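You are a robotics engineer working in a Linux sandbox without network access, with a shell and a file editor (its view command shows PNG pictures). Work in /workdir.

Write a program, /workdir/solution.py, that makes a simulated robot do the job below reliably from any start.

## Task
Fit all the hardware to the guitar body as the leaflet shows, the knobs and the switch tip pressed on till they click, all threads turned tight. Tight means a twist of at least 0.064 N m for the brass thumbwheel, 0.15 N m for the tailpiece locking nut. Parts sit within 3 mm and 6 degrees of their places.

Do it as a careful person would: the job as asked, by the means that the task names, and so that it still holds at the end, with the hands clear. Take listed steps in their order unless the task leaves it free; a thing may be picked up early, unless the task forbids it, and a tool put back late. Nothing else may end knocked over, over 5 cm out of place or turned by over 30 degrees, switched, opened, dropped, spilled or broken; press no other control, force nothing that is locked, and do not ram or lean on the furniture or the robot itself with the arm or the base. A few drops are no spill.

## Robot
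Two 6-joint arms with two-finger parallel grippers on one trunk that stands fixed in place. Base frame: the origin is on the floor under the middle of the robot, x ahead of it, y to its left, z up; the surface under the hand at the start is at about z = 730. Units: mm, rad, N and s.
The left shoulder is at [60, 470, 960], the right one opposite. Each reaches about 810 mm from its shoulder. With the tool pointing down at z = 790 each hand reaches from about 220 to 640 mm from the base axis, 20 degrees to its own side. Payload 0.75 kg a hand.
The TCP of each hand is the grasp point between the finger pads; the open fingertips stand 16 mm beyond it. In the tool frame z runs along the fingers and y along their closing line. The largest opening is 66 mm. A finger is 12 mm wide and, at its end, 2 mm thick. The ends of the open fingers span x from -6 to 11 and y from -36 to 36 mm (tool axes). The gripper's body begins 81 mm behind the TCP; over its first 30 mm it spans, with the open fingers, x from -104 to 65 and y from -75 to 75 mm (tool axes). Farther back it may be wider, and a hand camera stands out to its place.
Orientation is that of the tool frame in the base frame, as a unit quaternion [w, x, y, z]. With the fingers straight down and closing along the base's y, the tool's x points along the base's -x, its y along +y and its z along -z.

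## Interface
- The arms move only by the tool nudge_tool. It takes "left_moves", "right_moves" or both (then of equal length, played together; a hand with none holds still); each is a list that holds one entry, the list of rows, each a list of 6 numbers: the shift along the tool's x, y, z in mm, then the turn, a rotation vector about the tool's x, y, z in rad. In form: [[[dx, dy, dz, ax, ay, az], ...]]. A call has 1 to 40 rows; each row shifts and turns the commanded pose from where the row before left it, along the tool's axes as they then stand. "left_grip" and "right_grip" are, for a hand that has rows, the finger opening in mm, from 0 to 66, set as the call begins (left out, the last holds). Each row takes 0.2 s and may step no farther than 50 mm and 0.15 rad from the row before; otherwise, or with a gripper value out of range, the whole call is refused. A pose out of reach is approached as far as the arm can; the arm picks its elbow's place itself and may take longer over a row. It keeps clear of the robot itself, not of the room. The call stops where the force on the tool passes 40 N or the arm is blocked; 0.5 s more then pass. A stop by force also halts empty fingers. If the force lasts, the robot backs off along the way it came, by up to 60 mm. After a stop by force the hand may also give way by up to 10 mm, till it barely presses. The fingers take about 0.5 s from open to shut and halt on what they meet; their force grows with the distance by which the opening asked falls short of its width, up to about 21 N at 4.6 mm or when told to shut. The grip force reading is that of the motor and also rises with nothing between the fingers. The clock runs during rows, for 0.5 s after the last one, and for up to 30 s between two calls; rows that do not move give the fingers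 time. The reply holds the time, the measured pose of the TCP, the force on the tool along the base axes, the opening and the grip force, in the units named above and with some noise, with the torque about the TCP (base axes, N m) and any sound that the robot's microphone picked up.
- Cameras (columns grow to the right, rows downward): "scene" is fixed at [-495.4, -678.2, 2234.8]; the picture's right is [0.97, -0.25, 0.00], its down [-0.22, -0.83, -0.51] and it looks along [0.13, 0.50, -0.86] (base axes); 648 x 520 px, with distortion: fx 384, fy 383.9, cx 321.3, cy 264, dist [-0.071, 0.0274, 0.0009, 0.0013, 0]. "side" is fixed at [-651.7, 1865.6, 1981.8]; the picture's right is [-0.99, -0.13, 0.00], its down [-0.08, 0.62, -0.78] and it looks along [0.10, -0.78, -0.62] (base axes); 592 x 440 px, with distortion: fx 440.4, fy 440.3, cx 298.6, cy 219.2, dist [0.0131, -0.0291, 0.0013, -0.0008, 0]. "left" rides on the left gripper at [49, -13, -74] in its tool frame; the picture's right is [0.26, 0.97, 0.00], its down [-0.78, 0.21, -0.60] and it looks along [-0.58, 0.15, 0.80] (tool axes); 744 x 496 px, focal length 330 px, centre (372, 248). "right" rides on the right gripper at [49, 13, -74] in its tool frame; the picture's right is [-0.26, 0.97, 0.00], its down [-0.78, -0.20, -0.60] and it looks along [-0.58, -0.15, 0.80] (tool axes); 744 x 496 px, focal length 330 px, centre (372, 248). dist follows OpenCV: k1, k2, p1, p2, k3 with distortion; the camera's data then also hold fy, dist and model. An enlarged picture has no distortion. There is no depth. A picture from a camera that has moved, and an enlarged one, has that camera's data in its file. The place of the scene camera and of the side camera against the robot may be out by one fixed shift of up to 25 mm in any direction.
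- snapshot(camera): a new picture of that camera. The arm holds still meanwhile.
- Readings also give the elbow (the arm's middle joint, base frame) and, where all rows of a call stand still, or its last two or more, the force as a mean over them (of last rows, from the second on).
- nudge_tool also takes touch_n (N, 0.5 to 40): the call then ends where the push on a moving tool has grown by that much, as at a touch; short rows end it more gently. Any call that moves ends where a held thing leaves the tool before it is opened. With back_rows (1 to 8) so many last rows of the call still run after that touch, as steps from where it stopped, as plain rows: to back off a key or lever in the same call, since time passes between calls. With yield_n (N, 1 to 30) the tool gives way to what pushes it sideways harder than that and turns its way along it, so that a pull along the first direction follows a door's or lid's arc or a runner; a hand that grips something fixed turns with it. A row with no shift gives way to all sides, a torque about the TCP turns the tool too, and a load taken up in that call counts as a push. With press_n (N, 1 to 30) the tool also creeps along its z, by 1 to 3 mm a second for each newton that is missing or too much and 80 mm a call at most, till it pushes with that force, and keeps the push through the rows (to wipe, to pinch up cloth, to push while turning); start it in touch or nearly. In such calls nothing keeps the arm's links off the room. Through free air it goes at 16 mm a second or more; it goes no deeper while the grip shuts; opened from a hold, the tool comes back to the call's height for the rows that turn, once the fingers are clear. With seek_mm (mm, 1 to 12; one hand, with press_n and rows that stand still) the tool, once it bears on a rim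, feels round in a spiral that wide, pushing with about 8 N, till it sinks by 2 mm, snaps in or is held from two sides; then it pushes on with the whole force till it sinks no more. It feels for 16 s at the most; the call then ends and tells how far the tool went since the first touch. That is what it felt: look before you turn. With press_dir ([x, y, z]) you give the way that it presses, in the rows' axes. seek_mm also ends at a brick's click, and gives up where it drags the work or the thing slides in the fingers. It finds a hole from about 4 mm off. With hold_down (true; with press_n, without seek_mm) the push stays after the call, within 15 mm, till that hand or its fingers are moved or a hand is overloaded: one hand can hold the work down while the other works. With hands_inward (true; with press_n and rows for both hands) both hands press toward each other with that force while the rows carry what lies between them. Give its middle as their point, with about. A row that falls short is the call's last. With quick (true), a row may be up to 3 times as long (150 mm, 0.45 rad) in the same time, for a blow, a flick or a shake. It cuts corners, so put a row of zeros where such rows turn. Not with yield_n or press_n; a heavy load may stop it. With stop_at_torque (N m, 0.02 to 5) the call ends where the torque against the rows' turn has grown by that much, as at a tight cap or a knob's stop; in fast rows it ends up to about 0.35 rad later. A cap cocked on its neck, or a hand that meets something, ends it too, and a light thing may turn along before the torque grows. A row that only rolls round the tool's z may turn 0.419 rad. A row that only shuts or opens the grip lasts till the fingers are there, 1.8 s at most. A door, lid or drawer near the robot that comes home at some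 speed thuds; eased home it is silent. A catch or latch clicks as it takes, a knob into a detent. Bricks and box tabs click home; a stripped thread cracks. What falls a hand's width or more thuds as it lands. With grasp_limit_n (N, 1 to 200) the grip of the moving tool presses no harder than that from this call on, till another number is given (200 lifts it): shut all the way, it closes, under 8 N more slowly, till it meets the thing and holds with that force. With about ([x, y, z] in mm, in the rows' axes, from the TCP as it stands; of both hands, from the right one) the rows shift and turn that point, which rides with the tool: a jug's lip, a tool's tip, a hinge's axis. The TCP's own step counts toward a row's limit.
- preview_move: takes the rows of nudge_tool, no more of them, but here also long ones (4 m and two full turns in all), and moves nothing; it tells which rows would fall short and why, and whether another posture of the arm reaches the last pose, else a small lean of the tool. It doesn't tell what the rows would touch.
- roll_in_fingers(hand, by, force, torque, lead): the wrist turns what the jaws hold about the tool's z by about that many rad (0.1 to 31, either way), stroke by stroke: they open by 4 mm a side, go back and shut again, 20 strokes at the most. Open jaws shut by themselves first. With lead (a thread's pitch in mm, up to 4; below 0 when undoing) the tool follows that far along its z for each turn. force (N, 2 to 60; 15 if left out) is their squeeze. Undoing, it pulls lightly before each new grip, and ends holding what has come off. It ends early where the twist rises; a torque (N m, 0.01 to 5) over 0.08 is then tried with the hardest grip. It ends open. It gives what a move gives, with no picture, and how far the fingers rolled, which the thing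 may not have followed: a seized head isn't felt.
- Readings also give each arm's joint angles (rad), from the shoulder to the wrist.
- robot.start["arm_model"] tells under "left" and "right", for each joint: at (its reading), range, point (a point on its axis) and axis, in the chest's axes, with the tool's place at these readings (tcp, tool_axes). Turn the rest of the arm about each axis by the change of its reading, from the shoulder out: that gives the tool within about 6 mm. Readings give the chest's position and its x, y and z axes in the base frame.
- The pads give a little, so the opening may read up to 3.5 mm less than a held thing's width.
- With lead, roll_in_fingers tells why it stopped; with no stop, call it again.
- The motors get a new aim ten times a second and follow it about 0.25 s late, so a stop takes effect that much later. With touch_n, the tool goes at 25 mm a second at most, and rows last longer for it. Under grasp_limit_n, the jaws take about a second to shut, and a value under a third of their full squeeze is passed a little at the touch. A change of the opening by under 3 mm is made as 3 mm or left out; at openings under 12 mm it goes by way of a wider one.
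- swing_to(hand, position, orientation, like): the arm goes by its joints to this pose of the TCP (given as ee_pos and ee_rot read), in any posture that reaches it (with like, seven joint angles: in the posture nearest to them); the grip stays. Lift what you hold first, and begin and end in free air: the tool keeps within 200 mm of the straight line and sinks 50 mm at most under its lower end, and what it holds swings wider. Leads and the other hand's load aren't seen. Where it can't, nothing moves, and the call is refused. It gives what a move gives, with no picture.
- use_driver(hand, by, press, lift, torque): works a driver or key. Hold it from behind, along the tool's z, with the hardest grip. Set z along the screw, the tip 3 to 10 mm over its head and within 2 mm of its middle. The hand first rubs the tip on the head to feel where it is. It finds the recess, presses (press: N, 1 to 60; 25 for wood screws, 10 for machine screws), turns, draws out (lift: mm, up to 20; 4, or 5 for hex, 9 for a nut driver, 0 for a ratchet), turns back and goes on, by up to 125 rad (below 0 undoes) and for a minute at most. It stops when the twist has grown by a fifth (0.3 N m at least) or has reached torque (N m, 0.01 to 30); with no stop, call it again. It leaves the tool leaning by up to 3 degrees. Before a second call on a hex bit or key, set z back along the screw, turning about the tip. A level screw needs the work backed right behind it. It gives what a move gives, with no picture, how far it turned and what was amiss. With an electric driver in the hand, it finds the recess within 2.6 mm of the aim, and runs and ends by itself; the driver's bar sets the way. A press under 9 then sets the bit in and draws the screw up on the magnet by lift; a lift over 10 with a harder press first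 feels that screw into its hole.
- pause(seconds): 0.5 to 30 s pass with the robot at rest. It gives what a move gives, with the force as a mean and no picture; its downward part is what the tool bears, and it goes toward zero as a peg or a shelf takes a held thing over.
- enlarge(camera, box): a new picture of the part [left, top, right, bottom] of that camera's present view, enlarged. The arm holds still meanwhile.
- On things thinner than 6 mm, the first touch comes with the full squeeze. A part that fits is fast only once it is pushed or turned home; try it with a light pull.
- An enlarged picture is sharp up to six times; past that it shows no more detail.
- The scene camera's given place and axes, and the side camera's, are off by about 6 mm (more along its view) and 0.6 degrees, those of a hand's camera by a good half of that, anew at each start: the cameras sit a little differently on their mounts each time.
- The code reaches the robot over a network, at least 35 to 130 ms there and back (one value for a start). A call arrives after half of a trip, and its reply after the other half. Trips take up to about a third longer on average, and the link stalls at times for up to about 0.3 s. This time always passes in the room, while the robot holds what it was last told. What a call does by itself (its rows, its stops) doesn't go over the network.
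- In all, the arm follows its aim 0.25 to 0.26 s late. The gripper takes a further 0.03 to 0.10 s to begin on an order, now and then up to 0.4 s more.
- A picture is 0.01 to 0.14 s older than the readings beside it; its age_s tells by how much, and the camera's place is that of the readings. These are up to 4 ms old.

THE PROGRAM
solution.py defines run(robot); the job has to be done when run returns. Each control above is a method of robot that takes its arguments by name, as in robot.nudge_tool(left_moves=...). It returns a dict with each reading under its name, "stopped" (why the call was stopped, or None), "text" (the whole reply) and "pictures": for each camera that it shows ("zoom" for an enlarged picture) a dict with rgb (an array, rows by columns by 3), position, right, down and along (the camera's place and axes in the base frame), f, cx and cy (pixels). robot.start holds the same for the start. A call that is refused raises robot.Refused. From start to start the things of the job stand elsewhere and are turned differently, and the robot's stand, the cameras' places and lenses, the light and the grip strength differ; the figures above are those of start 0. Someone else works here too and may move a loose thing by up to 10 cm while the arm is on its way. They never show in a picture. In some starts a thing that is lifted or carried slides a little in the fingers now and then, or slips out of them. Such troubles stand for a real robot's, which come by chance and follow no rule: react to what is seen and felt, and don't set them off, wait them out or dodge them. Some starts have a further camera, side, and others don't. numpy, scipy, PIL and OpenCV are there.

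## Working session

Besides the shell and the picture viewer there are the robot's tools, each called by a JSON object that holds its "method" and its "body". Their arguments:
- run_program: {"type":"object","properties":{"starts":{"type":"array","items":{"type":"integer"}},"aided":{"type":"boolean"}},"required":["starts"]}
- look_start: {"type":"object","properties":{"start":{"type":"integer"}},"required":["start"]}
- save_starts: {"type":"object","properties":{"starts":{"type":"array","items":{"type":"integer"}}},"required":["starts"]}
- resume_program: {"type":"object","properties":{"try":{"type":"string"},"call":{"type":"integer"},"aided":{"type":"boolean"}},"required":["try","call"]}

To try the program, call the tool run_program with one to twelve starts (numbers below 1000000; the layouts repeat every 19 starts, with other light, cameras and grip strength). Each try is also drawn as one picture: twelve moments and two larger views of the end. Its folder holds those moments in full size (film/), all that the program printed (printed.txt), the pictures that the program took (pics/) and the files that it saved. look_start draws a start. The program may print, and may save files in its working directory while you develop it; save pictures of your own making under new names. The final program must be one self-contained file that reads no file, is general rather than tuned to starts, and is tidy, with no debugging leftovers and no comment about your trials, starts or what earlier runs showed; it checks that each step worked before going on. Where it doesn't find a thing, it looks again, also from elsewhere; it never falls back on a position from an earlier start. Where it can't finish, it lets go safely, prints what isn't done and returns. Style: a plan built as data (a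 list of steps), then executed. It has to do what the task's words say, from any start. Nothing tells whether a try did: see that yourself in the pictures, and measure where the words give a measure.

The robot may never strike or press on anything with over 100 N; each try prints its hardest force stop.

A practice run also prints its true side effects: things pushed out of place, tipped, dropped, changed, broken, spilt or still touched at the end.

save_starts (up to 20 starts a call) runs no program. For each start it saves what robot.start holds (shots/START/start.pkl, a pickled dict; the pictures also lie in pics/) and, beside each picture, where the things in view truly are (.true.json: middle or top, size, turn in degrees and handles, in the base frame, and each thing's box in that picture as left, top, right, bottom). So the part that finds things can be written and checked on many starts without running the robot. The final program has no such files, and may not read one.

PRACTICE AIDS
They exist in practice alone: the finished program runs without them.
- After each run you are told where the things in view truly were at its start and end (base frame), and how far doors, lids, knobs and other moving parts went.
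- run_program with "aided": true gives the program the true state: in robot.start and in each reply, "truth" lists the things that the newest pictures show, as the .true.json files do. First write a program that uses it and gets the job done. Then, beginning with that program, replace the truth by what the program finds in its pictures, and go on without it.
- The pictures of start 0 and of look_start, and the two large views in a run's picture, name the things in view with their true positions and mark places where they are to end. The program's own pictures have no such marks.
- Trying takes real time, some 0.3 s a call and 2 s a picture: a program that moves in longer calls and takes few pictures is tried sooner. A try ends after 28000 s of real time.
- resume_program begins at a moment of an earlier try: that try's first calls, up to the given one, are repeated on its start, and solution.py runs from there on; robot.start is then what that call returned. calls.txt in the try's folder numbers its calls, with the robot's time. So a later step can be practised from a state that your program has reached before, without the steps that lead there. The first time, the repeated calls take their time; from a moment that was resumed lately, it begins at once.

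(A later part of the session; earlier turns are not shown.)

```bash
cd /workdir; cat src/h_* src/i_*
```

```text
# ----------------------------------------------------------------------------
# Recognising loose parts in pictures.
# ----------------------------------------------------------------------------
CELL = 1.25
HOLE = 0.07     # contrast by which a hole shows
ON_SIDE = about_axis(1, np.pi / 2)
LEANS = np.array([np.eye(3)] + [rot(heading(a * np.pi / 6) * t * DEG) for t in range(4, 45, 4) for a in np.arange(12.0)])


def fixtures():
    """Where things are that pass for small parts: pins, rests, and the edges of guitar and bench."""
    found = np.ones(MAP_SIZE, np.float32)
    paint(found, np.array([(-197, -485), (LEAFLET_X - 20, -485), (LEAFLET_X - 20, 480), (-197, 480)]), 0)
    for xy in POSTS + STUDS + VOLUME_POTS + TONE_POTS + [SWITCH] + PEGS:
        paint(found, circle((*xy, 0), 7), 1)
    for x, y, length, width in BARS:
        paint(found, rounded_box(length + 16, width + 16, 1)[0] + (x, y, 0), 1)
    for point in binding(400)[0]:
        paint(found, circle(point, 4), 1)
    return found


FIXTURES = fixtures()


def settled(kind, middle, axes, ground):
    """The pose, with about these axes, in which a part with its middle over this place lies lowest."""
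    axes = LEANS @ axes
    skin = (kind.skin - kind.middle) @ np.swapaxes(axes, 1, 2)
    level = (height_at(ground, skin + middle) - skin[..., 2]).max(1)
    best = int((level + 0.6 * (np.arange(len(level)) > 0)).argmin())
    return pose(np.r_[middle[:2], level[best]] - axes[best] @ kind.middle, axes[best])


def fit_part(views, kind, T, ground, reaches):
    """Fits a resting part to the views. It is free to lean where the ground under it isn't flat."""
    middle = apply(T, kind.middle)
    uneven = np.ptp(height_at(ground, apply(T, kind.skin))) > 1
    lean = 0.1 if uneven else 0.01
    masks = [behind_guitar(view) if middle[2] < FLOOR else view.hidden for view in views]
    fit = fit_edges(views, kind.edges, T, [4, 4, 2 if uneven else 0.7, lean, lean, 0.25], reaches, masks, middle)
    return Part(kind, fit.T, merit=(fit.support + fit.worst) / 2 * min(1.0, 0.6 + 0.6 * fit.seen))


def behind_guitar(view):
    mask, outline = view.hidden.copy(), np.c_[BINDING, np.full(len(BINDING), TOP)]
    if view.depth(outline).min() > 5:
        cv2.fillPoly(mask, [np.clip(view.project(outline), -2e4, 2e4).round().astype(np.int32)], 1)
    return mask


def colours(views, points, normals):
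    """The colours of points of a surface, in each view that faces them."""
    found = [np.zeros((0, 3))]
    for view in views:
        uv = view.project(points)
        found.append(view.sample(uv[None])[0][view.sees(uv) & ((unit(view.T[:3, 3] - points) * normals).sum(1) > 0.2)])
    return np.vstack(found)


def shade(views, part):
    """Whether a knob is white or black: its top may glare, so the darker of its skin tells."""
    kind, R = part.kind, part.T[:3, :3]
    wall = colours(views, apply(part.T, kind.points + kind.middle), kind.normals @ R.T)
    top = colours(views, apply(part.T, 0.7 * kind.points + 2 * kind.middle), R[:, 2])
    dark = min([np.median(c.mean(1)) for c in (wall, top) if len(c) > 5], default=128)
    return "black" if dark < 72 else "white"


def overlap(a, b, margin=0):
    """How much two parts cover each other from above, as a share of the smaller."""
    boxes = [apply(p.T, p.kind.corners + margin * np.tile(p.kind.normals, (2, 1))) for p in (a, b)]
    boxes = [cv2.convexHull(box[:, :2].astype(np.float32)) for box in boxes]
    return cv2.intersectConvexConvex(*boxes)[0] / min(cv2.contourArea(box) for box in boxes)


# -- From afar: matching outlines from above

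def doubled(x, y):
    """Directions as unit vectors of twice their angle, so that opposite ones are alike."""
    return unit(np.stack([(x * x - y * y).sum(-1), (2 * x * y).sum(-1)], -1))


def edge_map(view, level):
    """The picture's edges as if they lay at this level, seen from above; and the map's corner."""
    eye = view.T[:3, 3]
    low = np.maximum(eye[:2] - (eye[2] - level), (-250, -510))
    high = np.minimum(eye[:2] + (eye[2] - level), (LEAFLET_X, 510))
    x, y = np.meshgrid(*[np.arange(a, max(b, a + 160), CELL) for a, b in zip(low, high)], indexing="ij")
    uv = view.project(np.dstack([x, y, np.full_like(x, level)]))
    seen = view.sees(uv.reshape(-1, 2), behind_guitar(view) if level < FLOOR else None, 5).reshape(x.shape)
    across, along = np.gradient(view.sample(uv), axis=(0, 1))
    size = np.sqrt((across ** 2 + along ** 2).sum(-1))
    found = doubled(across, along) * (np.clip((size - 3) / 9, 0, 1) * seen)[..., None]
    return cv2.GaussianBlur(found.astype(np.float32), (0, 0), 0.8), np.r_[low, level]


def outlines(kind):
    """The ways a part may lie: its yaws, its axes, its outline from above, and the height of that."""
    yield range(0, 180, 180 if kind.round else 6), np.eye(3), np.vstack([kind.ring, kind.marks]), kind.height
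    if kind in CAPS:
        yield range(0, 180, 20), ON_SIDE, rim(kind.height, kind.width, 1.0, (0, 0, 0), step=1.2), kind.width / 2


def guesses(view, found, corner, kind, ground):
    """Poses at which a part's outline matches an edge map best."""
    eye, half = view.T[:3, 3], int(kind.length * 0.62 / CELL) + 3
    for yaws, face, outline, height in outlines(kind):
        scale = (eye[2] - corner[2]) / (eye[2] - corner[2] + 8 - height)
        yaws, scores = about_axis(2, np.array(yaws) * DEG), []
        for yaw in yaws:
            E = moved(outline, pose(R=yaw))
            pattern = np.zeros((2 * half + 1, 2 * half + 1, 2), np.float32)
            np.add.at(pattern, tuple(np.round(E[:, :2] * scale / CELL).astype(int).T + half),
                      doubled(E[:, 6:7], E[:, 7:8]) / len(E))
            scores.append(cv2.matchTemplate(found, pattern, cv2.TM_CCORR))
        best, which = np.max(scores, axis=0), np.argmax(scores, axis=0)
        peaks = np.argwhere((best == cv2.dilate(best, np.ones((9, 9)))) & (best > 0.26))
        for i, j in sorted(peaks, key=lambda p: -best[tuple(p)])[:24 if kind.round else 3]:
            place = corner + CELL * np.array([i + half, j + half, 0])
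            axes, above, middle = yaws[which[i, j]] @ face, kind.middle * (face is not ON_SIDE), place
            for _ in range(2):
                T = settled(kind, middle, axes, ground)
                top = apply(T, kind.middle + above)[2]
                middle = eye + (place - eye) * (top - eye[2]) / (place[2] - eye[2]) - T[:3, :3] @ above
            if abs(top - corner[2]) < 24:
                yield settled(kind, middle, axes, ground)


def recognise(views, bench, known=(), levels=(8,)):
    """The parts that these views show besides the known ones. Large ones come first, and hide small ones."""
    ground, parts = bench.heights(loose=False), list(known)
    maps = [(view, *edge_map(view, level)) for view in views for level in levels]
    for kinds, least in (([SURROUND, PICKUP, TAILPIECE, BRIDGE], 0.5), ([SHIM], 0.5), ([KNOB, WHEEL, NUT, TIP], 0.25)):
        tried, fitted = [], []
        for (view, found, corner), kind in product(maps, kinds):
            for T in guesses(view, found, corner, kind, ground):
                guess = Part(kind, T)
                if any(overlap(guess, p) > 0.4 for p in parts if norm(p.middle - guess.middle) < 70) or any(
                        p.kind is kind and norm(p.middle - guess.middle) < 2 and abs(p.T[:3, 2] @ T[:3, 2]) > 0.98
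                        and abs(p.T[:3, 0] @ T[:3, 0]) > 0.98 for p in tried):
                    continue
                tried.append(guess)
                near = [v for v in views if v is view or (v.sees(v.project([guess.middle]))[0]
                                                          and unit(v.T[:3, 3] - guess.middle)[2] > 0.65)]
                part = fit_part(near, kind, T, ground, (6, 4, 2))
                if 0.15 < part.merit < 0.5 and len(near) > 1:
                    part.merit = max(part.merit, 0.75 * fit_part([view], kind, part.T, ground, (3, 2)).merit)
                if part.merit > least and not is_false(near, part):
                    part.colour = shade(near, part) if kind is KNOB else ""
                    fitted.append(part)
        for part in sorted(fitted, key=rank, reverse=True):
            if all(overlap(part, p) < 0.25 for p in parts):
                parts.append(part)
    return parts[len(known):]


def is_false(views, part):
    """Whether a supposed part has the colour of something else, or is something fixed to the bench."""
    kind = part.kind
    inside = colours(views, apply(part.T, kind.points * (0.93 if kind is SURROUND else 0.55) + 2 * kind.middle
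                                  if abs(part.T[2, 2]) > 0.7 else kind.middle + 0.3 * kind.points), EZ)
    if not len(inside):
        return True
    red, green, blue = inside.T / (inside.mean(1) + 20)
    teal, warm = np.mean((green + blue) / 2 - red > 0.23) > 0.6, np.median(red - blue) > 0.31
    if kind is WHEEL and (hole_signs(views, part)[1] or 0) < HOLE:
        return True
    return teal or (kind in CAPS and (warm or height_at(FIXTURES, part.middle) > 0))


def rank(part):
    """Of two readings of one thing, the one that explains more edges is the likelier."""
    return part.merit + 0.004 * part.kind.width + 0.15 * (part.kind is WHEEL)


# -- From near: trying every way a small part may lie at a place

def slid(views, kind, T, reach):
    """Pose T, slid over the ground to where the part's edges match the views best, and how well."""
    ticks = np.arange(-reach, reach + 0.1, 0.75)
    shifts, score = np.array(list(product(ticks, ticks, [0]))), 0
    for view in views:
        eye = apply(inverse(T), view.T[:3, 3])
        E = moved(kind.edges(eye, 0.6), T)
        E = E[::len(E) // 60 + 1]
        normal = in_picture(view, E)[1] * 0.55 * view.f / norm(eye)
        uv = view.project(E[:, :3] + shifts[:, None])
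        slope = view.sample(uv + normal) - view.sample(uv - normal)
        seen = view.sees(uv.reshape(-1, 2)).reshape(uv.shape[:2])
        score = score + np.where(seen, np.minimum(strength(slope, E[None, :, 9:12]), 24) / 24, 0.3).mean(1) / len(views)
    return shifted(T, shifts[score.argmax()]), score.max()


def identify(views, middle, ground):
    """The small part that close views show near a place."""
    starts = []
    for kind in (KNOB, WHEEL, NUT, TIP):
        ways = [np.eye(3)] + [about_axis(2, a * DEG) @ ON_SIDE for a in range(0, 180, 15) if kind in CAPS]
        poses = [settled(kind, middle, axes, ground) for axes in ways]
        for out in heading(np.arange(6) * np.pi / 3):
            T = settled(kind, middle + 4 * out, np.eye(3), ground)
            poses += [T] * all(norm(gap(T, other)[2:] * (0.03, 1, 1, 0)) > 0.1 for other in poses)
        found = sorted((slid(views, kind, T, 6) for T in poses), key=lambda pair: -pair[1])
        for T, _ in found[:3]:
            axes = np.eye(3) if T[2, 2] > 0.6 else about_axis(2, np.arctan2(T[1, 2], T[0, 2])) @ ON_SIDE
            starts += [(kind, T), (kind, settled(kind, apply(T, kind.middle), axes, ground))]
    parts = [fit_part(views, kind, T, ground, (8, 5, 3, 2)) for kind, T in starts]
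    part = max((p for p in parts if p.kind is not WHEEL or not is_false(views, p)), key=rank)
    part.colour = shade(views, part) if part.kind is KNOB else ""
    return part


def hole_signs(views, part):
    """For a cap's lower and upper end: how much its middle stands out as a hole; None if not seen."""
    kind, signs = part.kind, []
    out = heading(np.arange(24) * np.pi / 12)
    for z, way in ((0, -1), (kind.height, 1)):
        best = None
        for view in views:
            facing = way * unit(view.T[:3, 3] - part.middle) @ part.T[:3, 2]
            inner, outer = (colours([view], apply(part.T, out * r + z * EZ), way * part.T[:3, 2])
                            for r in (0.6 * kind.bore, kind.bore + 1.3))
            if facing > 0.33 and min(len(inner), len(outer)) > 12:
                face = np.median(outer, axis=0)
                best = max(best or 0, np.percentile(np.linalg.norm(inner - face, axis=1), 60) / (norm(face) + 40))
        signs.append(best)
    return signs


def orient(views, part):
    """Turns a cap's pose over if its hole is seen at the other end. Tells whether an end was seen."""
    lower, upper = hole_signs(views, part)
    if part.kind in CAPS and (HOLE if lower is None else lower) < (HOLE if upper is None else upper):
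        part.T = part.T @ pose(part.kind.height * EZ, about_axis(0, np.pi))
    part.oriented = (lower, upper) != (None, None)
    return part.oriented


# ----------------------------------------------------------------------------
# Planning how to hold a part, and where to set it down if one hold won't bring it home.
# ----------------------------------------------------------------------------
HOVER = 32.0            # a hand takes its last look from this far above a part
GAPS = (16, 10, 6)      # how much wider than a part the fingers open, as there is room
MOVE_COST = 2.0


def side_hold(tilt, low):
    """The tool's pose on an upright part, with the fingers' lowest corner this far up its side."""
    R = pointing(0, tilt)
    anchor = R @ (PAD_X + 3.9 * np.tanh(tilt / 0.5), 0, FINGER_END)
    lowest = min((R @ (PAD_X + 4.9 * s, 0, FINGER_END))[2] for s in PAIR)
    return pose((-anchor[0], 0, low - lowest), R)


def cap_hold(kind, tilt, depth):
    """The tool's pose on a cap, from any side, with the fingers' ends this far past its middle."""
    R = pointing(0, tilt)
    return pose(kind.middle + np.cos(tilt) * EZ - R @ (PAD_X, 0, FINGER_END - depth), R)


def holds(kind):
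    """The ways to hold a part, as poses of the tool in its frame, and what each costs."""
    if kind in CAPS:
        found = [(cap_hold(kind, a * DEG, depth), cost)
                 for a in range(-180, 180, 5) for depth, cost in ((3.5, 0), (1.5, 0.3))]
    else:
        found = [(side_hold(a * DEG, kind.low), 0) for a in range(-50, 51, 5)]
    return map(np.array, zip(*found))


def spins(kind):
    """The turns about its upright axis that leave a part as it is."""
    return poses_of(np.zeros(3), about_axis(2, np.arange(0, 360, 15 if kind.round else 180) * DEG))


def squared(kind, T, across):
    """A round part's pose, spun about its axis so that its y points across."""
    x = cross(across, T[:3, 2])
    if not kind.round or norm(x) < 0.03:
        return T
    return pose(T[:3, 3], np.c_[unit(x), cross(T[:3, 2], unit(x)), T[:3, 2]])


def short_of(value, wanted):
    return np.maximum(wanted - value, 0)


class Space:
    """The room that the things on the bench leave to a hand that works on a part."""

    def __init__(self, bench, part, width=None):
        self.width = part.kind.width if width is None else width
        self.ground = bench.heights(part)
        self.near, self.far = widened(self.ground, 1), widened(self.ground, 13)

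    def clearance(self, poses, points, heights):
        points = carried(poses, points)
        return (points[..., 2] - height_at(heights, points)).min(-1)

    def finger_costs(self, poses):
        """For each gap, what it costs to bring the fingers to these poses and to open them so."""
        costs, clear = [], self.clearance(poses, finger_points(self.width), self.near)
        for k, extra in enumerate(GAPS[::-1]):
            clear = np.minimum(clear, self.clearance(poses, finger_points(self.width + extra), self.near))
            costs.append(np.where(clear > -2, 1.5 * short_of(clear, 0.6), np.inf) + (0.9, 0.3, 0)[k])
        return np.array(costs[::-1])

    def opening(self, T):
        return self.width + GAPS[self.finger_costs(T).argmin()]

    def costs(self, arm, poses):
        """How awkward these poses of the tool are for an arm; infinite where it can't take them."""
        shape, poses = poses.shape[:-2], poses.reshape(-1, 4, 4)
        costs = np.full(len(poses), np.inf)
        index = np.flatnonzero((abs(poses[:, 2, 1]) < 0.5) & (poses[:, 2, 2] < -0.55))
        room = np.minimum(arm.room(poses[index]), arm.room(pose(HOVER * EZ) @ poses[index]))
        index, room = index[room > -0.1], room[room > -0.1]
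        body = self.clearance(poses[index], BODY_POINTS, self.far)
        index, room, body = index[body > 1], room[body > 1], body[body > 1]
        R = poses[index, :3, :3]
        costs[index] = (self.finger_costs(poses[index]).min(0) + 1.5 * short_of(room, 0.25) + 20 * short_of(room, 0)
                        + 0.03 * short_of(body, 20) + 0.3 * short_of(body, 7) + 10 * R[:, 2, 1] ** 2
                        + 2.2 * (1 + R[:, 2, 2]) + 0.4 * (1 + R[:, 2] @ arm.mount[:3, 2]))
        return costs.reshape(shape)

    def stages(self, kind):
        """Poses in which a part can be set down on the guitar or the board, and what each costs."""
        free = sum(cv2.distanceTransform((self.ground == z).astype(np.uint8), cv2.DIST_L2, 3) for z in (0, TOP))
        ways = [about_axis(2, a * DEG) for a in range(0, 180, 180 if kind.round else 15)]
        ways += [about_axis(2, a * DEG) @ ON_SIDE for a in range(0, 360, 20) if kind in CAPS]
        found = []
        while (room := free.max() - kind.width / 2) > (12 if kind.round else 2):
            cell = np.unravel_index(free.argmax(), free.shape)
            place = np.r_[MAP_CORNER + cell, self.ground[cell]]
            paint(free, circle(place, 45 if kind.round else 22), 0)
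            for R in ways:
                lies = R[2, 2] < 0.5
                T = pose(place + lies * (EZ * kind.width / 2 - R @ kind.middle), R)
                under, beside = (height_at(self.ground, apply(T, p)) - place[2]
                                 for p in (0.75 * kind.points, kind.points + 6 * kind.normals))
                if not under.any() and beside.max() <= 0:
                    found.append((T, 0.3 * lies + 0.02 * (1 + lies) * short_of(room, 25)))
        return found


def best_stop(arm, space, stops, costs):
    """The cheapest of these poses for the part that an arm holds, spun as suits it best; and its index."""
    poses = stops[:, None] @ spins(arm.held.kind)
    total = space.costs(arm, poses @ inverse(arm.held.T)) + costs[:, None]
    best = np.unravel_index(total.argmin(), total.shape)
    if np.isinf(total[best]):
        raise Trouble(f"the {arm.held.kind.name} can't be put down as it is held")
    return poses[best], best[0]


class Route:
    """The cheapest way for a part from where it lies to its seat: which arm takes it first, and how."""

    def __init__(self, arms, bench, part, seat):
        self.kind, self.space = part.kind, Space(bench, part)
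        self.plan(arms, part, [(seat, 0)])
        if self.cost > 2 * MOVE_COST + 0.5:
            self.plan(arms, part, [(seat, 0)] + self.space.stages(part.kind))
        if np.isinf(self.cost):
            raise Trouble(f"no hand can bring the {part.kind.name} at {part.middle.round()} to its place")

    def plan(self, arms, part, stops):
        stops, stop_costs = map(np.array, zip(*stops))
        ways, way_costs = holds(self.kind)
        ways = spins(self.kind) @ ways[:, None]
        costs = np.array([[self.space.costs(arm, T @ ways).min(1) for arm in arms] for T in stops])
        self.stops, self.rest = stops, np.r_[0, np.full(len(stops) - 1, np.inf)]
        for _ in range(4):
            onward = (costs + self.rest[:, None, None]).min(0) + way_costs + MOVE_COST
            self.rest[1:] = ((costs + onward).min((1, 2)) + stop_costs)[1:]
        # A long part at the end of the reach may be taken with the pads a little askew to its sides.
        skews = np.array([0] if self.kind.round else range(-12, 13, 2)) * DEG
        start = squared(self.kind, part.T, cross(EZ, part.T[:3, 2]))
        start = np.array([turned(start, a * start[:3, 0], part.middle) @ ways for a in skews])
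        total = (np.array([self.space.costs(arm, start) for arm in arms]) + onward[:, None, :, None]
                 + (1.5 * (skews != 0) + 12 * abs(skews))[:, None, None])
        first = np.unravel_index(total.argmin(), total.shape)
        self.cost, self.arm, self.tool = total[first], arms[first[0]], start[first[1:]]

    def next_stop(self):
        """Where the part that is now held goes: its pose there, and whether that is its seat."""
        T, index = best_stop(self.arm, self.space, self.stops, self.rest)
        return T, index == 0


def stroke(arms, space, part, lows):
    """The arm and the tool's poses, in order, of the longest sweep that turns a part down its thread."""
    turns = poses_of(np.zeros(3), about_axis(2, -np.arange(144) * 5 * DEG))
    best = 0, None, None
    for arm, tilt, low in product(arms, range(-35, 46, 5), lows):
        poses = pose(part.T[:3, 3]) @ turns @ side_hold(tilt * DEG, low)
        costs, q = space.costs(arm, poses), arm.joints_for(poses)
        fine = ((costs < 3) & (arm.chain.room(q) > 0.02) & (space.finger_costs(poses)[:2].min(0) < 1)
                & (abs(q - np.roll(q, 1, axis=0)).max(1) < 0.25))
        ends = np.flatnonzero(np.diff(np.r_[0, fine, 0]))
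        for first, last in ends.reshape(-1, 2):
            worth = min(last - first, 45) ** 0.5 / (1 + costs[first:last].mean() + 0.2 * (low - lows[0]))
            if last - first > 5 and worth + 1e-3 * (last - first) > best[0]:
                best = worth + 1e-3 * (last - first), arm, poses[first:last]
    if best[1] is None:
        raise Trouble(f"no hand can turn the {part.kind.name}")
    return best[1:]
```

```bash
cd /workdir; cat src/j_* src/k_*
```

```text
# ----------------------------------------------------------------------------
# Taking parts up, and putting them down, on or in.
# ----------------------------------------------------------------------------
PAD = np.array([PAD_X, 0, FINGER_END])
PECKS = [np.zeros(3)] * 4 + [r * heading(np.array(a * np.pi / 3)) for r in (1.3, 2.4) for a in (0, 3, 1, 4, 2, 5)]


class Lost(Trouble):
    """A part isn't where it was thought to be."""


def reach(arm, T, about=PAD, within=(1.6, 0.8), tries=4):
    """Moves to pose T, and goes again while the readings show it off sideways or in height."""
    for _ in range(tries):
        arm.move(T, 3, about)
        miss = apply(arm.tool, about) - apply(T, about)
        if norm(miss[:2]) < within[0] and abs(miss[2]) < within[1]:
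            break


def hover(arm, T, height=HOVER, grip=None):
    T = shifted(T, height * EZ)
    travel(arm, T, grip)
    arm.move(T)


def zoom_on(arm, bench, part):
    look(arm, bench)
    return close_up(arm, apply(inverse(arm.tool) @ part.T, part.kind.corners))


def grips(arm, kind):
    return -3.6 < arm.opening - kind.width < 3


def pick(route, bench, part):
    """Takes a part up as planned. Tells False if it lies so differently that a new plan is needed."""
    arm, kind = route.arm, part.kind
    hover(arm, route.tool, grip=66)
    zoom = zoom_on(arm, bench, part)
    seen = fit_part([zoom], kind, slid([zoom], kind, part.T, 6)[0], bench.heights(part, loose=False), (10, 6, 4, 3, 2))
    if seen.merit < 0.3 or is_false([zoom], seen):
        raise Lost(f"the {kind.name} isn't at {part.middle.round()}")
    shift = seen.middle - part.middle
    turn = turn_onto(part.T[:3, 2], seen.T[:3, 2]) if kind.round else gap(part.T, seen.T)[3:]
    T = shifted(turned(route.tool, turn, part.middle), shift)
    part.T = seen.T
    if kind in CAPS and not part.oriented and orient([zoom], part) and part.T is not seen.T:
        return False
    if norm(shift) > 6 or norm(turn) > 0.2 or np.isinf(route.space.costs(arm, T)):
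        return False
    up = unit(EZ - T[2, 1] * T[:3, 1])
    arm.move(shifted(T, (kind.height + 8) * up), 8, PAD, grip=route.space.opening(T))
    arm.move(shifted(T, 4 * up), 6, PAD)
    reach(arm, T)
    arm.grip(0)
    if not grips(arm, kind):
        raise Lost(f"the fingers shut on {arm.opening} mm, not on the {kind.name}")
    bench.parts.remove(part)
    part.T = squared(kind, inverse(arm.tool) @ part.T, EY)
    part.T[1, 3] -= part.middle[1]
    arm.held = part
    arm.move(shifted(arm.tool, 22 * up), 5)
    check_hold(arm)
    return True


def check_hold(arm):
    """Sees how the held part lies between the fingers."""
    part, kind = arm.held, arm.held.kind
    if not grips(arm, kind):
        raise Trouble(f"the {kind.name} has left the fingers")
    zoom = close_up(arm, apply(part.T, kind.corners))
    zoom.T = arm.mount
    askew = 0.015 + norm(part.T[1, [0, 2]])
    fits = []
    for slide, pitch in [(0 * EZ, 0)] + list(product((0 * EZ, 4 * EZ, 4 * EX, -4 * EX), (-0.2, 0, 0.2))):
        T = shifted(turned(part.T, pitch * EY, PAD - 3 * EZ), slide)
        fits.append(fit_edges([zoom], kind.edges, T, [2, 0.7, 2, askew, 0.08, askew], (16, 10, 6, 4, 3, 2),
                              about=apply(T, kind.middle)))
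        if fits[0].support > 0.7:
            break
    fit = max(fits, key=lambda f: f.support + 0.05 * (f is fits[0]))
    if fit.support > 0.35:
        part.T = squared(kind, fit.T, EY)
    return zoom, fit


def held_at(arm):
    return arm.tool @ arm.held.T


def bring(arm, T, step, learn=0.2):
    """Moves the held part to pose T."""
    arm.move(T @ inverse(arm.held.T), step, arm.held.T[:3, 3], learn=learn)


def at_height(T, z):
    return shifted(T, (z - T[2, 3]) * EZ)


def lower(arm, T, beyond):
    """Lowers the held part toward pose T and a little beyond, till it bears on something."""
    goal = held_at(arm)[2, 3]
    while goal > T[2, 3] - beyond and held_at(arm)[2, 3] - goal < 3:
        goal = max(goal - 4, T[2, 3] - beyond)
        bring(arm, at_height(T, goal), 2, learn=0)


def let_go(arm, bench):
    part, arm.held = arm.held, None
    part.T = arm.tool @ part.T
    bench.parts.append(part)
    arm.ease()
    arm.grip(Space(bench, part).opening(arm.tool))
    arm.move(shifted(arm.tool, HOVER * EZ), 6)


def set_down(arm, bench, T):
    part = arm.held
    hover(arm, T @ inverse(part.T), 14)
    look(arm, bench)
    check_hold(arm)
    bring(arm, shifted(T, 4 * EZ), 4)
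    lower(arm, T, 2)
    let_go(arm, bench)
    part.T = shifted(T, (part.middle - apply(T, part.kind.middle)) * (1, 1, 0))


def insert(arm, bench, T, entry):
    """Pecks with the held part at the height where it meets its place, till it slips on or in."""
    part, mouth = arm.held, at_height(T, entry)
    hover(arm, mouth @ inverse(part.T), 10)
    for k, aside in enumerate(PECKS):
        if k % 2 == 0:
            look(arm, bench)
            check_hold(arm)
        bring(arm, shifted(mouth, aside + 3 * EZ), 4)
        bring(arm, shifted(mouth, aside - 3.2 * EZ), 2, learn=0)
        if held_at(arm)[2, 3] < entry - 1.2:
            bring(arm, shifted(mouth, -4 * EZ), 2, learn=0)
            check_hold(arm)
            if apply(held_at(arm), part.kind.points)[:, 2].max() < entry - 1.0:
                return
        bring(arm, shifted(mouth, 8 * EZ), 6, learn=0.1)
    raise Trouble(f"the {part.kind.name} doesn't go into its place")


# ----------------------------------------------------------------------------
# The job.
# ----------------------------------------------------------------------------
@dataclass
class Step:
    kind: Kind
    place: tuple
    entry: float        # heights of the part's underside: where it meets its place,
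    loose: float        # where it is let go,
    seat: float         # and where it ends
    fasten: str
    colour: str = ""
    twist: float = 0.0  # N m
    pitch: float = 0.0

    def __str__(self):
        return f"{self.colour} {self.kind.name} at {self.place}".strip()


PLAN = [
    *[Step(WHEEL, xy, 62.5, 48.2, 43.5, "screw", twist=0.064, pitch=0.78) for xy in POSTS],
    Step(BRIDGE, (0, 48), 62.5, 49.5, 49.5, "lay"),
    *[Step(SHIM, xy, TOP, 38.5, FLOOR, "sink") for xy in CAVITIES],
    *[Step(PICKUP, xy, TOP, 33.5, 33.5, "lay") for xy in CAVITIES],
    *[Step(SURROUND, xy, 53.0, TOP, TOP, "lay") for xy in CAVITIES],
    Step(TAILPIECE, (0, 102), 64.0, 45.0, 45.0, "lay"),
    *[Step(NUT, xy, 64.0, 61.0, 57.0, "screw", twist=0.15, pitch=1.0) for xy in STUDS],
    *[Step(KNOB, xy, 54.0, 45.9, 44.5, "click", "white") for xy in VOLUME_POTS],
    *[Step(KNOB, xy, 54.0, 45.9, 44.5, "click", "black") for xy in TONE_POTS],
    Step(TIP, SWITCH, 59.0, 49.0, 47.5, "click"),
]

EVERYWHERE = grid(-195, 195, -480, 480, 30)
ENDS = np.array([xy for xy in grid(-195, 165, -450, 450, 30)
                 if height_at(BARE, xy) < FLOOR and not -200 < xy[1] < 0])


class Job:
    def __init__(self, robot, plan):
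        self.robot, self.left_to_do, self.bench = robot, list(plan), Bench()
        self.arms = [Arm(robot, side) for side in ("left", "right")]
        self.arm = None             # the one at work; the other is parked
        self.last_seen = None       # where a part went missing

    def use(self, arm):
        if self.arm not in (arm, None):
            park(self.arm)
        self.arm = arm
        if not arm.awake:
            wake(arm, self.bench)
        return arm

    def begin(self):
        for arm in self.arms:
            arm.calibrate_mount(self.robot.start["pictures"][arm.side])
            arm.swing(parked(arm))

    # -- Finding the parts

    def missing(self):
        needed = Counter((step.kind, step.colour) for step in self.left_to_do)
        return needed - Counter((p.kind, p.colour) for p in self.bench.parts if not p.fitted)

    def take_stock(self):
        """Looks, ever farther, till every part that is still needed is known."""
        rounds = [(ENDS, 230), (EVERYWHERE, 230), (EVERYWHERE, 170)]
        if self.last_seen is not None:
            rounds.insert(0, (EVERYWHERE[np.linalg.norm(EVERYWHERE - self.last_seen[:2], axis=1) < 125], 210))
        for places, distance in rounds:
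            for arm in sorted(self.arms, key=lambda a: a is not self.arm):
                mine = places[(places[:, 1] > -60) == (arm.side == "left")]
                if len(mine) and self.missing():
                    self.search(self.use(arm), mine, distance)
        self.last_seen = None

    def search(self, arm, places, distance):
        levels = (8, 50) if height_at(BARE, places).max() > FLOOR else (8,)
        found = recognise(tour(arm, self.bench, places, distance), self.bench, self.bench.parts, levels)
        doubtful = []
        for part in sorted(found, key=lambda p: -p.merit):
            if part.merit > 0.58 and (part.kind, part.colour) in self.missing():
                self.bench.parts.append(part)
            elif part.kind.round and not any(overlap(part, p, 8) for p in self.bench.parts if not p.kind.round):
                doubtful.append(part)
        for part in doubtful[:6]:
            if arm.side == "left" and any(kind.round for kind, _ in self.missing()) or part.merit > 0.45:
                with suppress(Lost):
                    part = self.inspect(part)
                    if (part.kind, part.colour) in self.missing():
                        self.bench.parts.append(part)

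    def inspect(self, part):
        """Looks at a small part closely from two sides: what it is, how it lies, and where its hole is."""
        arm = self.use(self.arms[int(part.middle[1] < -60)])
        for attempt in range(2):
            axis = unit(part.T[:3, 2] * (1, 1, 0))
            ways = (axis, -axis) if abs(part.T[2, 2]) < 0.6 else heading(np.array([0.6, 2.6]) + attempt)
            views = [peer(arm, self.bench, part.middle, 25, 0.85 * way - EZ) for way in ways]
            part = identify(views, part.middle, self.bench.heights(loose=False))
            if part.merit > 0.3 and not is_false(views, part) and orient(views, part):
                return part
        raise Lost(f"no part is to be seen at {part.middle.round()}")

    def part_for(self, step):
        self.take_stock()
        parts = [p for p in self.bench.parts if (p.kind, p.colour) == (step.kind, step.colour) and not p.fitted]
        if not parts:
            raise Trouble(f"no {step.kind.name} is to be found")
        return min(parts, key=lambda p: norm(p.middle[:2] - step.place))

    # -- Fitting one part

    def seat_of(self, step):
        """A surround goes where its pickup is; all else where the leaflet says."""
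        for part in self.bench.parts:
            if step.kind is SURROUND and part.kind is PICKUP and part.fitted and norm(part.T[:2, 3] - step.place) < 3:
                return pose((*part.T[:2, 3], step.seat), about_axis(2, np.arctan2(part.T[1, 0], part.T[0, 0])))
        return pose((*step.place, step.seat))

    def carry(self, step, part):
        """Brings a part onto its place, by way of other places where one hold won't do."""
        for _ in range(7):
            if part.kind in CAPS and not part.oriented and abs(part.T[2, 2]) < 0.6:
                seen = self.inspect(part)
                part.kind, part.T, part.colour, part.oriented = seen.kind, seen.T, seen.colour, True
                if (part.kind, part.colour) != (step.kind, step.colour):
                    raise Trouble(f"that is a {part.kind.name}")
            route = Route(self.arms, self.bench, part, at_height(self.seat_of(step), step.loose))
            arm = self.use(route.arm)
            if pick(route, self.bench, part):
                T, home = route.next_stop()
                if home:
                    insert(arm, self.bench, T, step.entry)
                    lower(arm, T, 2.5)
                    return
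                set_down(arm, self.bench, T)
        raise Trouble(f"the {part.kind.name} doesn't get to its place")

    def fit(self, step):
        part = self.part_for(step)
        try:
            if norm(part.T[:2, 3] - step.place) > 2.5 or part.T[2, 3] > step.entry - 1:
                self.carry(step, part)
            getattr(self, step.fasten)(step, part)
        except Lost:
            self.last_seen = part.middle
            self.bench.parts.remove(part)
            raise
        part.fitted = True

    def measure(self, step, part):
        """Sees how a part sits on its place. Tells whether it is home."""
        arm, seat = self.arm, self.seat_of(step)
        arm.grip(66)
        zoom = zoom_on(arm, self.bench, part)
        part.T = seat @ min(spins(part.kind), key=lambda S: norm(gap(seat @ S, part.T)[3:])) if not part.kind.round else seat
        fits = [fit_edges([zoom], part.kind.edges, at_height(part.T, z), [0.7, 0.7, 2, 0.04, 0.04, 0.03], (16, 10, 6, 4, 3, 2))
                for z in (step.seat, step.loose + 2)]
        fit = max(fits, key=lambda f: f.support)
        if fit.support < 0.35:
            raise Lost(f"the {step} isn't to be seen there")
        off, part.T = gap(part.T, fit.T), fit.T
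        self.dev = zoom, fit, off
        return norm(off[:2]) < 2.2 and abs(off[2]) < 1.5 and norm(off[3:5]) < 4 * DEG

    def tamp(self, part, point, force):
        """Presses on a point with the tips of the shut fingers. Gives the height at which they rest."""
        space = Space(self.bench, part, width=0)
        poses = pose(point) @ spins(KNOB) @ np.array([side_hold(a * DEG, 0) for a in range(-40, 46, 5)])[:, None]
        costs = np.array([space.costs(arm, poses) + 0.3 * (arm is not self.arm) for arm in self.arms])
        best = np.unravel_index(costs.argmin(), costs.shape)
        if np.isinf(costs[best]):
            raise Trouble(f"no hand can press on the {part.kind.name}")
        arm, T = self.use(self.arms[best[0]]), poses[best[1:]]
        tip = apply(inverse(T), point)
        hover(arm, T, 20, grip=0)
        look(arm, self.bench)
        reach(arm, shifted(T, 4 * EZ), tip, (1.0, 2))
        for depth in (-1, -3):
            arm.move(shifted(T, depth * EZ), 2, tip, learn=0)
        arm.press(force, tip)
        height = apply(arm.tool, tip)[2]
        arm.ease()
        arm.move(shifted(T, HOVER * EZ), 8)
        return height

    def lay(self, step, part):
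        if self.arm.held:
            self.arm.press(3, part.T[:3, 3])
            let_go(self.arm, self.bench)
        for _ in range(3):
            if self.measure(step, part):
                return
            kind = part.kind
            top = apply(part.T, kind.points * (0.9 if kind is SURROUND else 0.6) + (kind.height + kind.crown) * EZ)
            self.tamp(part, top[top[:, 2].argmax()], 8)
        raise Trouble(f"the {step} doesn't lie flat")

    def sink(self, step, part):
        """The fingers don't fit in the cavity: the part is let down into it and then pressed flat."""
        if self.arm.held:
            let_go(self.arm, self.bench)
        part.T, top = self.seat_of(step), step.seat + part.kind.height
        for x in (0, 20, -20, 0):
            height = self.tamp(part, np.r_[step.place, top] + x * EX, 6) - top
            if height < -2:
                raise Lost(f"the {step} isn't there")
            if height < 1.3 and x == 0:
                return
        raise Trouble(f"the {step} doesn't lie flat")

    def click(self, step, part):
        arm = self.arm
        for force in (10, 15, 20) * bool(arm.held):
            arm.press(force, part.T[:3, 3])
            if arm.clicks:
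                break
        if arm.held:
            let_go(arm, self.bench)
        for force in (24, 32):
            if not any(arm.clicks for arm in self.arms):
                self.tamp(part, np.r_[step.place, step.loose + part.kind.height], force)
        if not self.measure(step, part) or not any(arm.clicks for arm in self.arms):
            raise Trouble(f"the {step} doesn't click home")

    def screw(self, step, part):
        if self.arm.held:
            self.arm.press(3, part.T[:3, 3])
            let_go(self.arm, self.bench)
        kind, axis, z = part.kind, np.r_[step.place, 0.0], part.T[2, 3]
        part.T = self.seat_of(step)
        space = Space(self.bench, part)
        arm, poses = stroke(self.arms, space, part, (0, ) if kind is WHEEL else (2, 4.8))
        sweep = (len(poses) - 1) * 5 * DEG
        wide = min(space.opening(T) for T in poses)
        hover(self.use(arm), shifted(poses[0], (z - step.seat) * EZ), 20, grip=wide)
        turned_by, looked = 0, -9
        while turned_by < 2 * np.pi * 12:
            if turned_by - looked > 8:
                looked = turned_by
                look(arm, self.bench)
            reach(arm, shifted(poses[0], (z - step.seat) * EZ), within=(2, 0.9))
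            arm.grip(0)
            heights = np.maximum(z - step.pitch * np.linspace(0, sweep, len(poses)) / (2 * np.pi), step.seat)
            path = [shifted(T, (h - step.seat - 0.5) * EZ) for T, h in zip(poses, heights)]
            stopped = arm.follow(arm.joints_for(path[1:]), learn=0, stop_at_torque=0.08)
            k = np.argmin([norm(gap(arm.tool, T)[3:]) for T in poses])
            turned_by, z = turned_by + k * 5 * DEG, heights[k]
            self.devstroke(arm, stopped, k, turned_by, z, step)
            arm.ease(grip=wide)
            if stopped and z < step.seat + 0.8:
                break
            arm.follow(arm.joints_for([shifted(T, (z - step.seat + 1.5) * EZ) for T in poses[k::-1]]), learn=0)
        arm.move(shifted(arm.tool, HOVER * EZ), 6)
        if not self.measure(step, part):
            raise Trouble(f"the {step} doesn't screw down")

    # -- The whole

    def recover(self):
        """Puts down what the hand still holds, and brings the hand clear."""
        arm = self.arm
        if arm.held and grips(arm, arm.held.kind):
            space = Space(self.bench, arm.held)
            stops, costs = map(np.array, zip(*space.stages(arm.held.kind)))
            set_down(arm, self.bench, best_stop(arm, space, stops, costs)[0])
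        elif arm.held:
            arm.held, self.last_seen = None, arm.tool[:3, 3]
        arm.grip(min(arm.opening + 10, 66))
        rise(arm)

    def work(self):
        self.begin()
        while self.left_to_do:
            step = self.left_to_do[0]
            for arm in self.arms:
                arm.clicks = 0
            for _ in range(6):
                try:
                    self.fit(step)
                    break
                except Trouble as trouble:
                    print(f"{step}: {trouble}")
                    with suppress(Trouble):
                        self.recover()
            else:
                break
            self.left_to_do.pop(0)
        park(self.arm)


def run(robot):
    job = Job(robot, PLAN)
    job.work()
    for step in job.left_to_do:
        print("not done:", step)
```

```bash
cd /workdir; cat dev/y1.py dev/devlog.py; cat dev/rl.py; ls dev
```

```text
VERBOSE = False
def r1(v, n=1): return np.round(np.asarray(v, float), n).tolist()
def tl(T): return int(round(np.degrees(np.arccos(np.clip(-T[2,2],-1,1)))*(1 if T[2,0]<0 else -1)))
ROB = []
def say(*a): print(f'[{ROB[0].n} {ROB[0].t:.0f}s]', *a, file=DETAIL, flush=True)
DETAIL = open('detail.txt', 'a')
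def over(name, z, kind, T): overlay(f'{z.pic:03d}{name}', z, [(moved(kind.edges(apply(inverse(T), z.T[:3,3]), .25), T), (0,255,0), None)])
def wrapf(name, after=None, before=None, cls=None):
    f = getattr(cls, name) if cls else globals()[name]
    def g(*a, **k):
        b = before(*a, **k) if before else None
        r = f(*a, **k)
        if after: after(r, b, *a, **k)
        return r
    setattr(cls, name, g) if cls else globals().__setitem__(name, g)
def _ch(r, b, arm):
    z, f = r; d = gap(b, arm.held.T); say('  hold', r1(d[:3]), r1(np.degrees(d[3:])), 'sup %.2f' % f.support, 'w', arm.opening, 'p', z.pic); over('hold', z, arm.held.kind, f.T)
wrapf('check_hold', _ch, lambda arm: arm.held.T.copy())
def _fp(r, b, views, kind, T, ground, reaches):
    if reaches[0] == 10: say('  seen', kind.name, r1(r.middle), r1(r.T[:3,2],2), 'merit %.2f' % r.merit, 'p', views[0].pic); over('seen', views[0], kind, r.T)
wrapf('fit_part', _fp)
def _id(r, b, views, middle, g):
    say('  identify', r1(middle), '->', r.colour, r.kind.name, r1(r.middle), r1(r.T[:3,2],2), '%.2f' % r.merit, [s and round(float(s),2) for s in hole_signs(views, r)])
    for v in views: over('id', v, r.kind, r.T)
wrapf('identify', _id)
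wrapf('pick', None, lambda route, bench, part: say(' PICK', part.kind.name, r1(part.middle), route.arm.side, 'tilt', tl(route.tool), 'cost %.1f' % route.cost))
wrapf('set_down', None, lambda arm, bench, T: say(' STAGE', r1(T[:3,3]), r1(T[:3,2],2), 'tilt', tl(T @ inverse(arm.held.T))))
wrapf('insert', None, lambda arm, bench, T, e: say(' INSERT', 'tilt', tl(T @ inverse(arm.held.T))))
wrapf('reach', lambda r, b, arm, T, about=PAD, *a, **k: say('  reach', r1(apply(arm.tool, about) - apply(T, about)), 'n', ROB[0].n - b), lambda *a, **k: ROB[0].n)
wrapf('bring', lambda r, b, arm, T, *a, **k: say('   bring', r1(T[:3,3]), 'miss', r1(held_at(arm)[:3,3] - T[:3,3]), 'z %.1f' % held_at(arm)[2,3], 'F', r1(arm.force,0), 'CLICK' * arm.clicks))
wrapf('press', lambda r, b, arm, force, about, *a: say('   press', force, r1(apply(arm.tool, about)), 'F', r1(arm.force,0), 'CLICK' * arm.clicks), cls=Arm)
def _me(r, b, job, step, part):
    z, f, off = job.dev; say('  measure', r1(off[:3]), r1(np.degrees(off[3:])), 'sup %.2f' % f.support, r, 'p', z.pic); over('meas', z, part.kind, f.T)
wrapf('measure', _me, cls=Job)
wrapf('tamp', lambda r, b, job, part, point, force: say('  tamp', r1(point), force, '-> %.1f' % r), cls=Job)
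wrapf('search', lambda r, b, job, *a: say(' SEARCH', [(p.kind.name[-5:], r1(p.middle,0), round(float(p.merit),2)) for p in job.bench.parts if p not in b], 'missing', [k.name for k,_ in job.missing()]), lambda job, *a: list(job.bench.parts), cls=Job)
wrapf('stroke', lambda r, b, *a: say(' STROKE', r[0].side, 'tilt', tl(r[1][0]), 'deg', 5 * len(r[1])))
def _fit(job, step): say('STEP', step); keep_state(job)
def keep_state(job): _P(open(f'state{ROB[0].n}.pkl', 'wb')).dump(job)
wrapf('fit', None, _fit, cls=Job)
wrapf('recover', None, lambda job: say('RECOVER', __import__('sys').exc_info()[1]), cls=Job)
def devstroke(job, arm, stopped, k, by, z, step):
    say('   stroke', 'STOP' * bool(stopped), 'k', k, 'turns %.2f' % (by / 6.283), 'z %.1f' % z, 'pad', r1(apply(arm.tool, PAD) - (*step.place, 0)), 'M', r1(arm.torque, 2), 'F', r1(arm.force, 0), 'w', arm.opening, sounds(arm)[:2])
Job.devstroke = devstroke
_look2 = look
def look(arm, bench, search=False):
    T = arm.tool; v = _look2(arm, bench, search); d = gap(T, arm.tool)
    say('  look', arm.side[0], 'p', v.pic, 'sup %.2f' % v.fit.support, 'n', v.fit.count, r1(d[:3]), 'sd', r1(np.sqrt(np.diag(v.fit.cov))[:3], 2), '' if v.located else 'NOT LOCATED'); return v
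_print = print
def print(*a, **k):
    if 'file' not in k and str(a[0]).startswith('  look'): return
    _print(*a, **k)
SUBSETS = [range(17), (0,1,2), (9,10,11), (16,12,14), (3,4,5,6,7,8)]
class Done(Exception): pass
def _fit2(job, step):
    if len(PLAN) - len(job.left_to_do) >= job.count: raise Done
wrapf('fit', None, _fit2, cls=Job)
def run(robot):
    ROB.append(Tap(robot)); s = int(os.getcwd().split('start')[1].split('_')[0]); t0 = time.time()
    sub = list(SUBSETS[(s // 19) % 5 if s < 1000 else 0])
    try:
        job = Job(ROB[0], [PLAN[k] for k in sub + [k for k in range(17) if k not in sub]]); job.count = len(sub); job.work()
        print('left:', [str(x) for x in job.left_to_do][:2])
    except Done: print('subset done')
    except Exception: traceback.print_exc(limit=-3, file=__import__('sys').stdout)
    print('calls', ROB[0].n, 'pics', ROB[0].pic, 't', ROB[0].t, 'real %.0f' % (time.time() - t0), 'cpu %.0f' % time.process_time()); save_log()


# ---- DEV ONLY
import pickle, time, os, traceback
np.set_printoptions(precision=2, suppress=True, linewidth=200)
LOG = []
class Tap:
    def __init__(s, r):
        s.r = r; s.start = r.start; s.Refused = r.Refused; s.n = 0; s.pic = 0; s.t = 0
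    def __getattr__(s, name):
        def f(**k):
            r = getattr(s.r, name)(**k); s.n += 1
            if name in ('snapshot', 'enlarge'): s.pic += 1
            if r.get('t'): s.t = r['t']
            LOG.append(('call', s.n, name, k, {a: b for a, b in r.items() if a != 'pictures'}))
            return r
        return f
def note(tag, **k): LOG.append((tag, k))
def save_log(): pickle.dump(LOG, open('log.pkl', 'wb'))
def overlay(name, view, sets, sc=1):
    im = view.rgb[:, :, ::-1].copy()
    if sc != 1: im = cv2.resize(im, None, fx=sc, fy=sc, interpolation=cv2.INTER_CUBIC)
    for E, col, mask in sets:
        uv = view.project(E[:, :3]); ok = view.sees(uv, mask) & (view.depth(E[:, :3]) > 20)
        for p in uv[ok]: cv2.circle(im, tuple(int(x) for x in ((p + 0.5) * sc - 0.5) * 16), 14, col, -1, cv2.LINE_AA, 4)
    cv2.imwrite(name + '.jpg', im, [cv2.IMWRITE_JPEG_QUALITY, 90])
_follow = Arm.follow
def follow(s, path, grip=None, learn=0.2, **o):
    q0, lead = s.q.copy(), s.slack.copy(); r = _follow(s, path, grip, learn, **o)
    note('follow', side=s.side, q0=q0, path=np.array(path), q=s.q.copy(), aim=s.aim.copy(), sag=lead, learn=learn, call=s.robot.n, miss=gap(s.tool, s.tool_at(path[-1])))
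    return r
Arm.follow = follow
_view = Arm.view
def view(s, box=None, f=None):
    v = _view(s, box, f); v.pic = s.robot.pic
    note('view', side=s.side, pic=v.pic, q=s.q.copy(), T=v.T.copy(), mount=s.mount, opening=s.opening, f=v.f, centre=v.centre, shape=v.rgb.shape, held=s.held and (s.held.kind.name, s.held.T.copy()), call=s.robot.n)
    return v
Arm.view = view
_look = look
def look(arm, bench, search=False):
    T = arm.tool; v = _look(arm, bench, search)
    note('look', side=arm.side, pic=v.pic, T=v.T.copy(), tool=arm.tool, q=arm.q.copy(), step=gap(T, arm.tool), support=v.fit.support, count=v.fit.count, located=v.located, cov=v.fit.cov, error=arm.error.copy())
    if VERBOSE or not v.located: print(f'  look {arm.side[0]} p{v.pic} c{arm.robot.n} sup {v.fit.support:.2f} n{v.fit.count}', gap(T, arm.tool)[:3], np.degrees(gap(T, arm.tool)[3:]), 'sd', np.sqrt(np.diag(v.fit.cov))[:3])
    if not v.located or v.fit.support < 0.8: overlay(f'look{v.pic:03d}', v, [(v.E, (0, 255, 0), v.used)])
    return v
VERBOSE = True

def sounds(arm):
    return [l for l in arm.heard.split('\n') if not l.startswith(('left', 'right', 'chest', 't:'))]
import io
class _P(pickle.Pickler):
    def persistent_id(s, o):
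        if isinstance(o, Tap): return ('robot',)
        if isinstance(o, type) and globals().get(o.__name__) is o and o.__module__ == __name__: return ('g', o.__name__)
        if isinstance(o, Kind): return ('g', [k for k, v in globals().items() if v is o][0])
def keep(name, robot, *things):
    _P(open(f'/workdir/dev/state_{name}.pkl', 'wb')).dump(things); print('KEPT', name, 'at call', robot.n)
def back(name, robot):
    class U(pickle.Unpickler):
        def persistent_load(s, i): return robot if i[0] == 'robot' else globals()[i[1]]
    return U(open(f'/workdir/dev/state_{name}.pkl', 'rb')).load()
from lib import *
def getlog(run):
    d=glob.glob(f'/workdir/runs/{run}*')[0];return d,pickle.load(open(d+'/log.pkl','rb'))
def getview(d,n,scale=1.0):
    f=[p for p in sorted(glob.glob(f"{d}/pics/*.png"),key=lambda p:int(os.path.basename(p).split('_')[0])) if not os.path.basename(p).startswith('000_')][n['pic']-1]
    im=cv2.imread(f)[:,:,::-1]
    if 'shape' in n: im=cv2.resize(im,n['shape'][1::-1],interpolation=cv2.INTER_AREA)
    v=View(dict(rgb=im,f=n['f'],cx=n['centre'][0]+.5,cy=n['centre'][1]+.5),n['mount'],scale)
    v.hidden=v.mask(finger_solids(n['opening']),v.f/130);v.T=n['T'];return v
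S0=pickle.load(open('/workdir/runs/008_start11/log.pkl','rb'))[0][2]
CH={h:Chain(S0['arm_model'][h],np.array([0,0,960.])) for h in('left','right')}
D2.pkl
G0.pkl
G1.pkl
M0.pkl
TRUTH.pkl
ba0.py
ba1.py
ba2.py
base0.py
boot.py
build.sh
c2.py
c3.py
c4.py
cm.py
crops.py
det.py
devlog.py
dyn.py
finger.py
finger2.py
fl.py
gm2.py
gmodel.py
ke.py
kin0.py
lib.py
load.py
mech.py
mont.py
outline.txt
pdims.py
pl.py
plot.py
rl.py
sid.py
sid2.py
state_R.pkl
state_pickup.pkl
state_shim.pkl
state_wheel1.pkl
state_wheel2.pkl
state_wheel3.pkl
truth.py
v8.pkl
x1.py
x2.py
x3.py
x4.py
x5.py
x6.py
x7.py
y1.py
```

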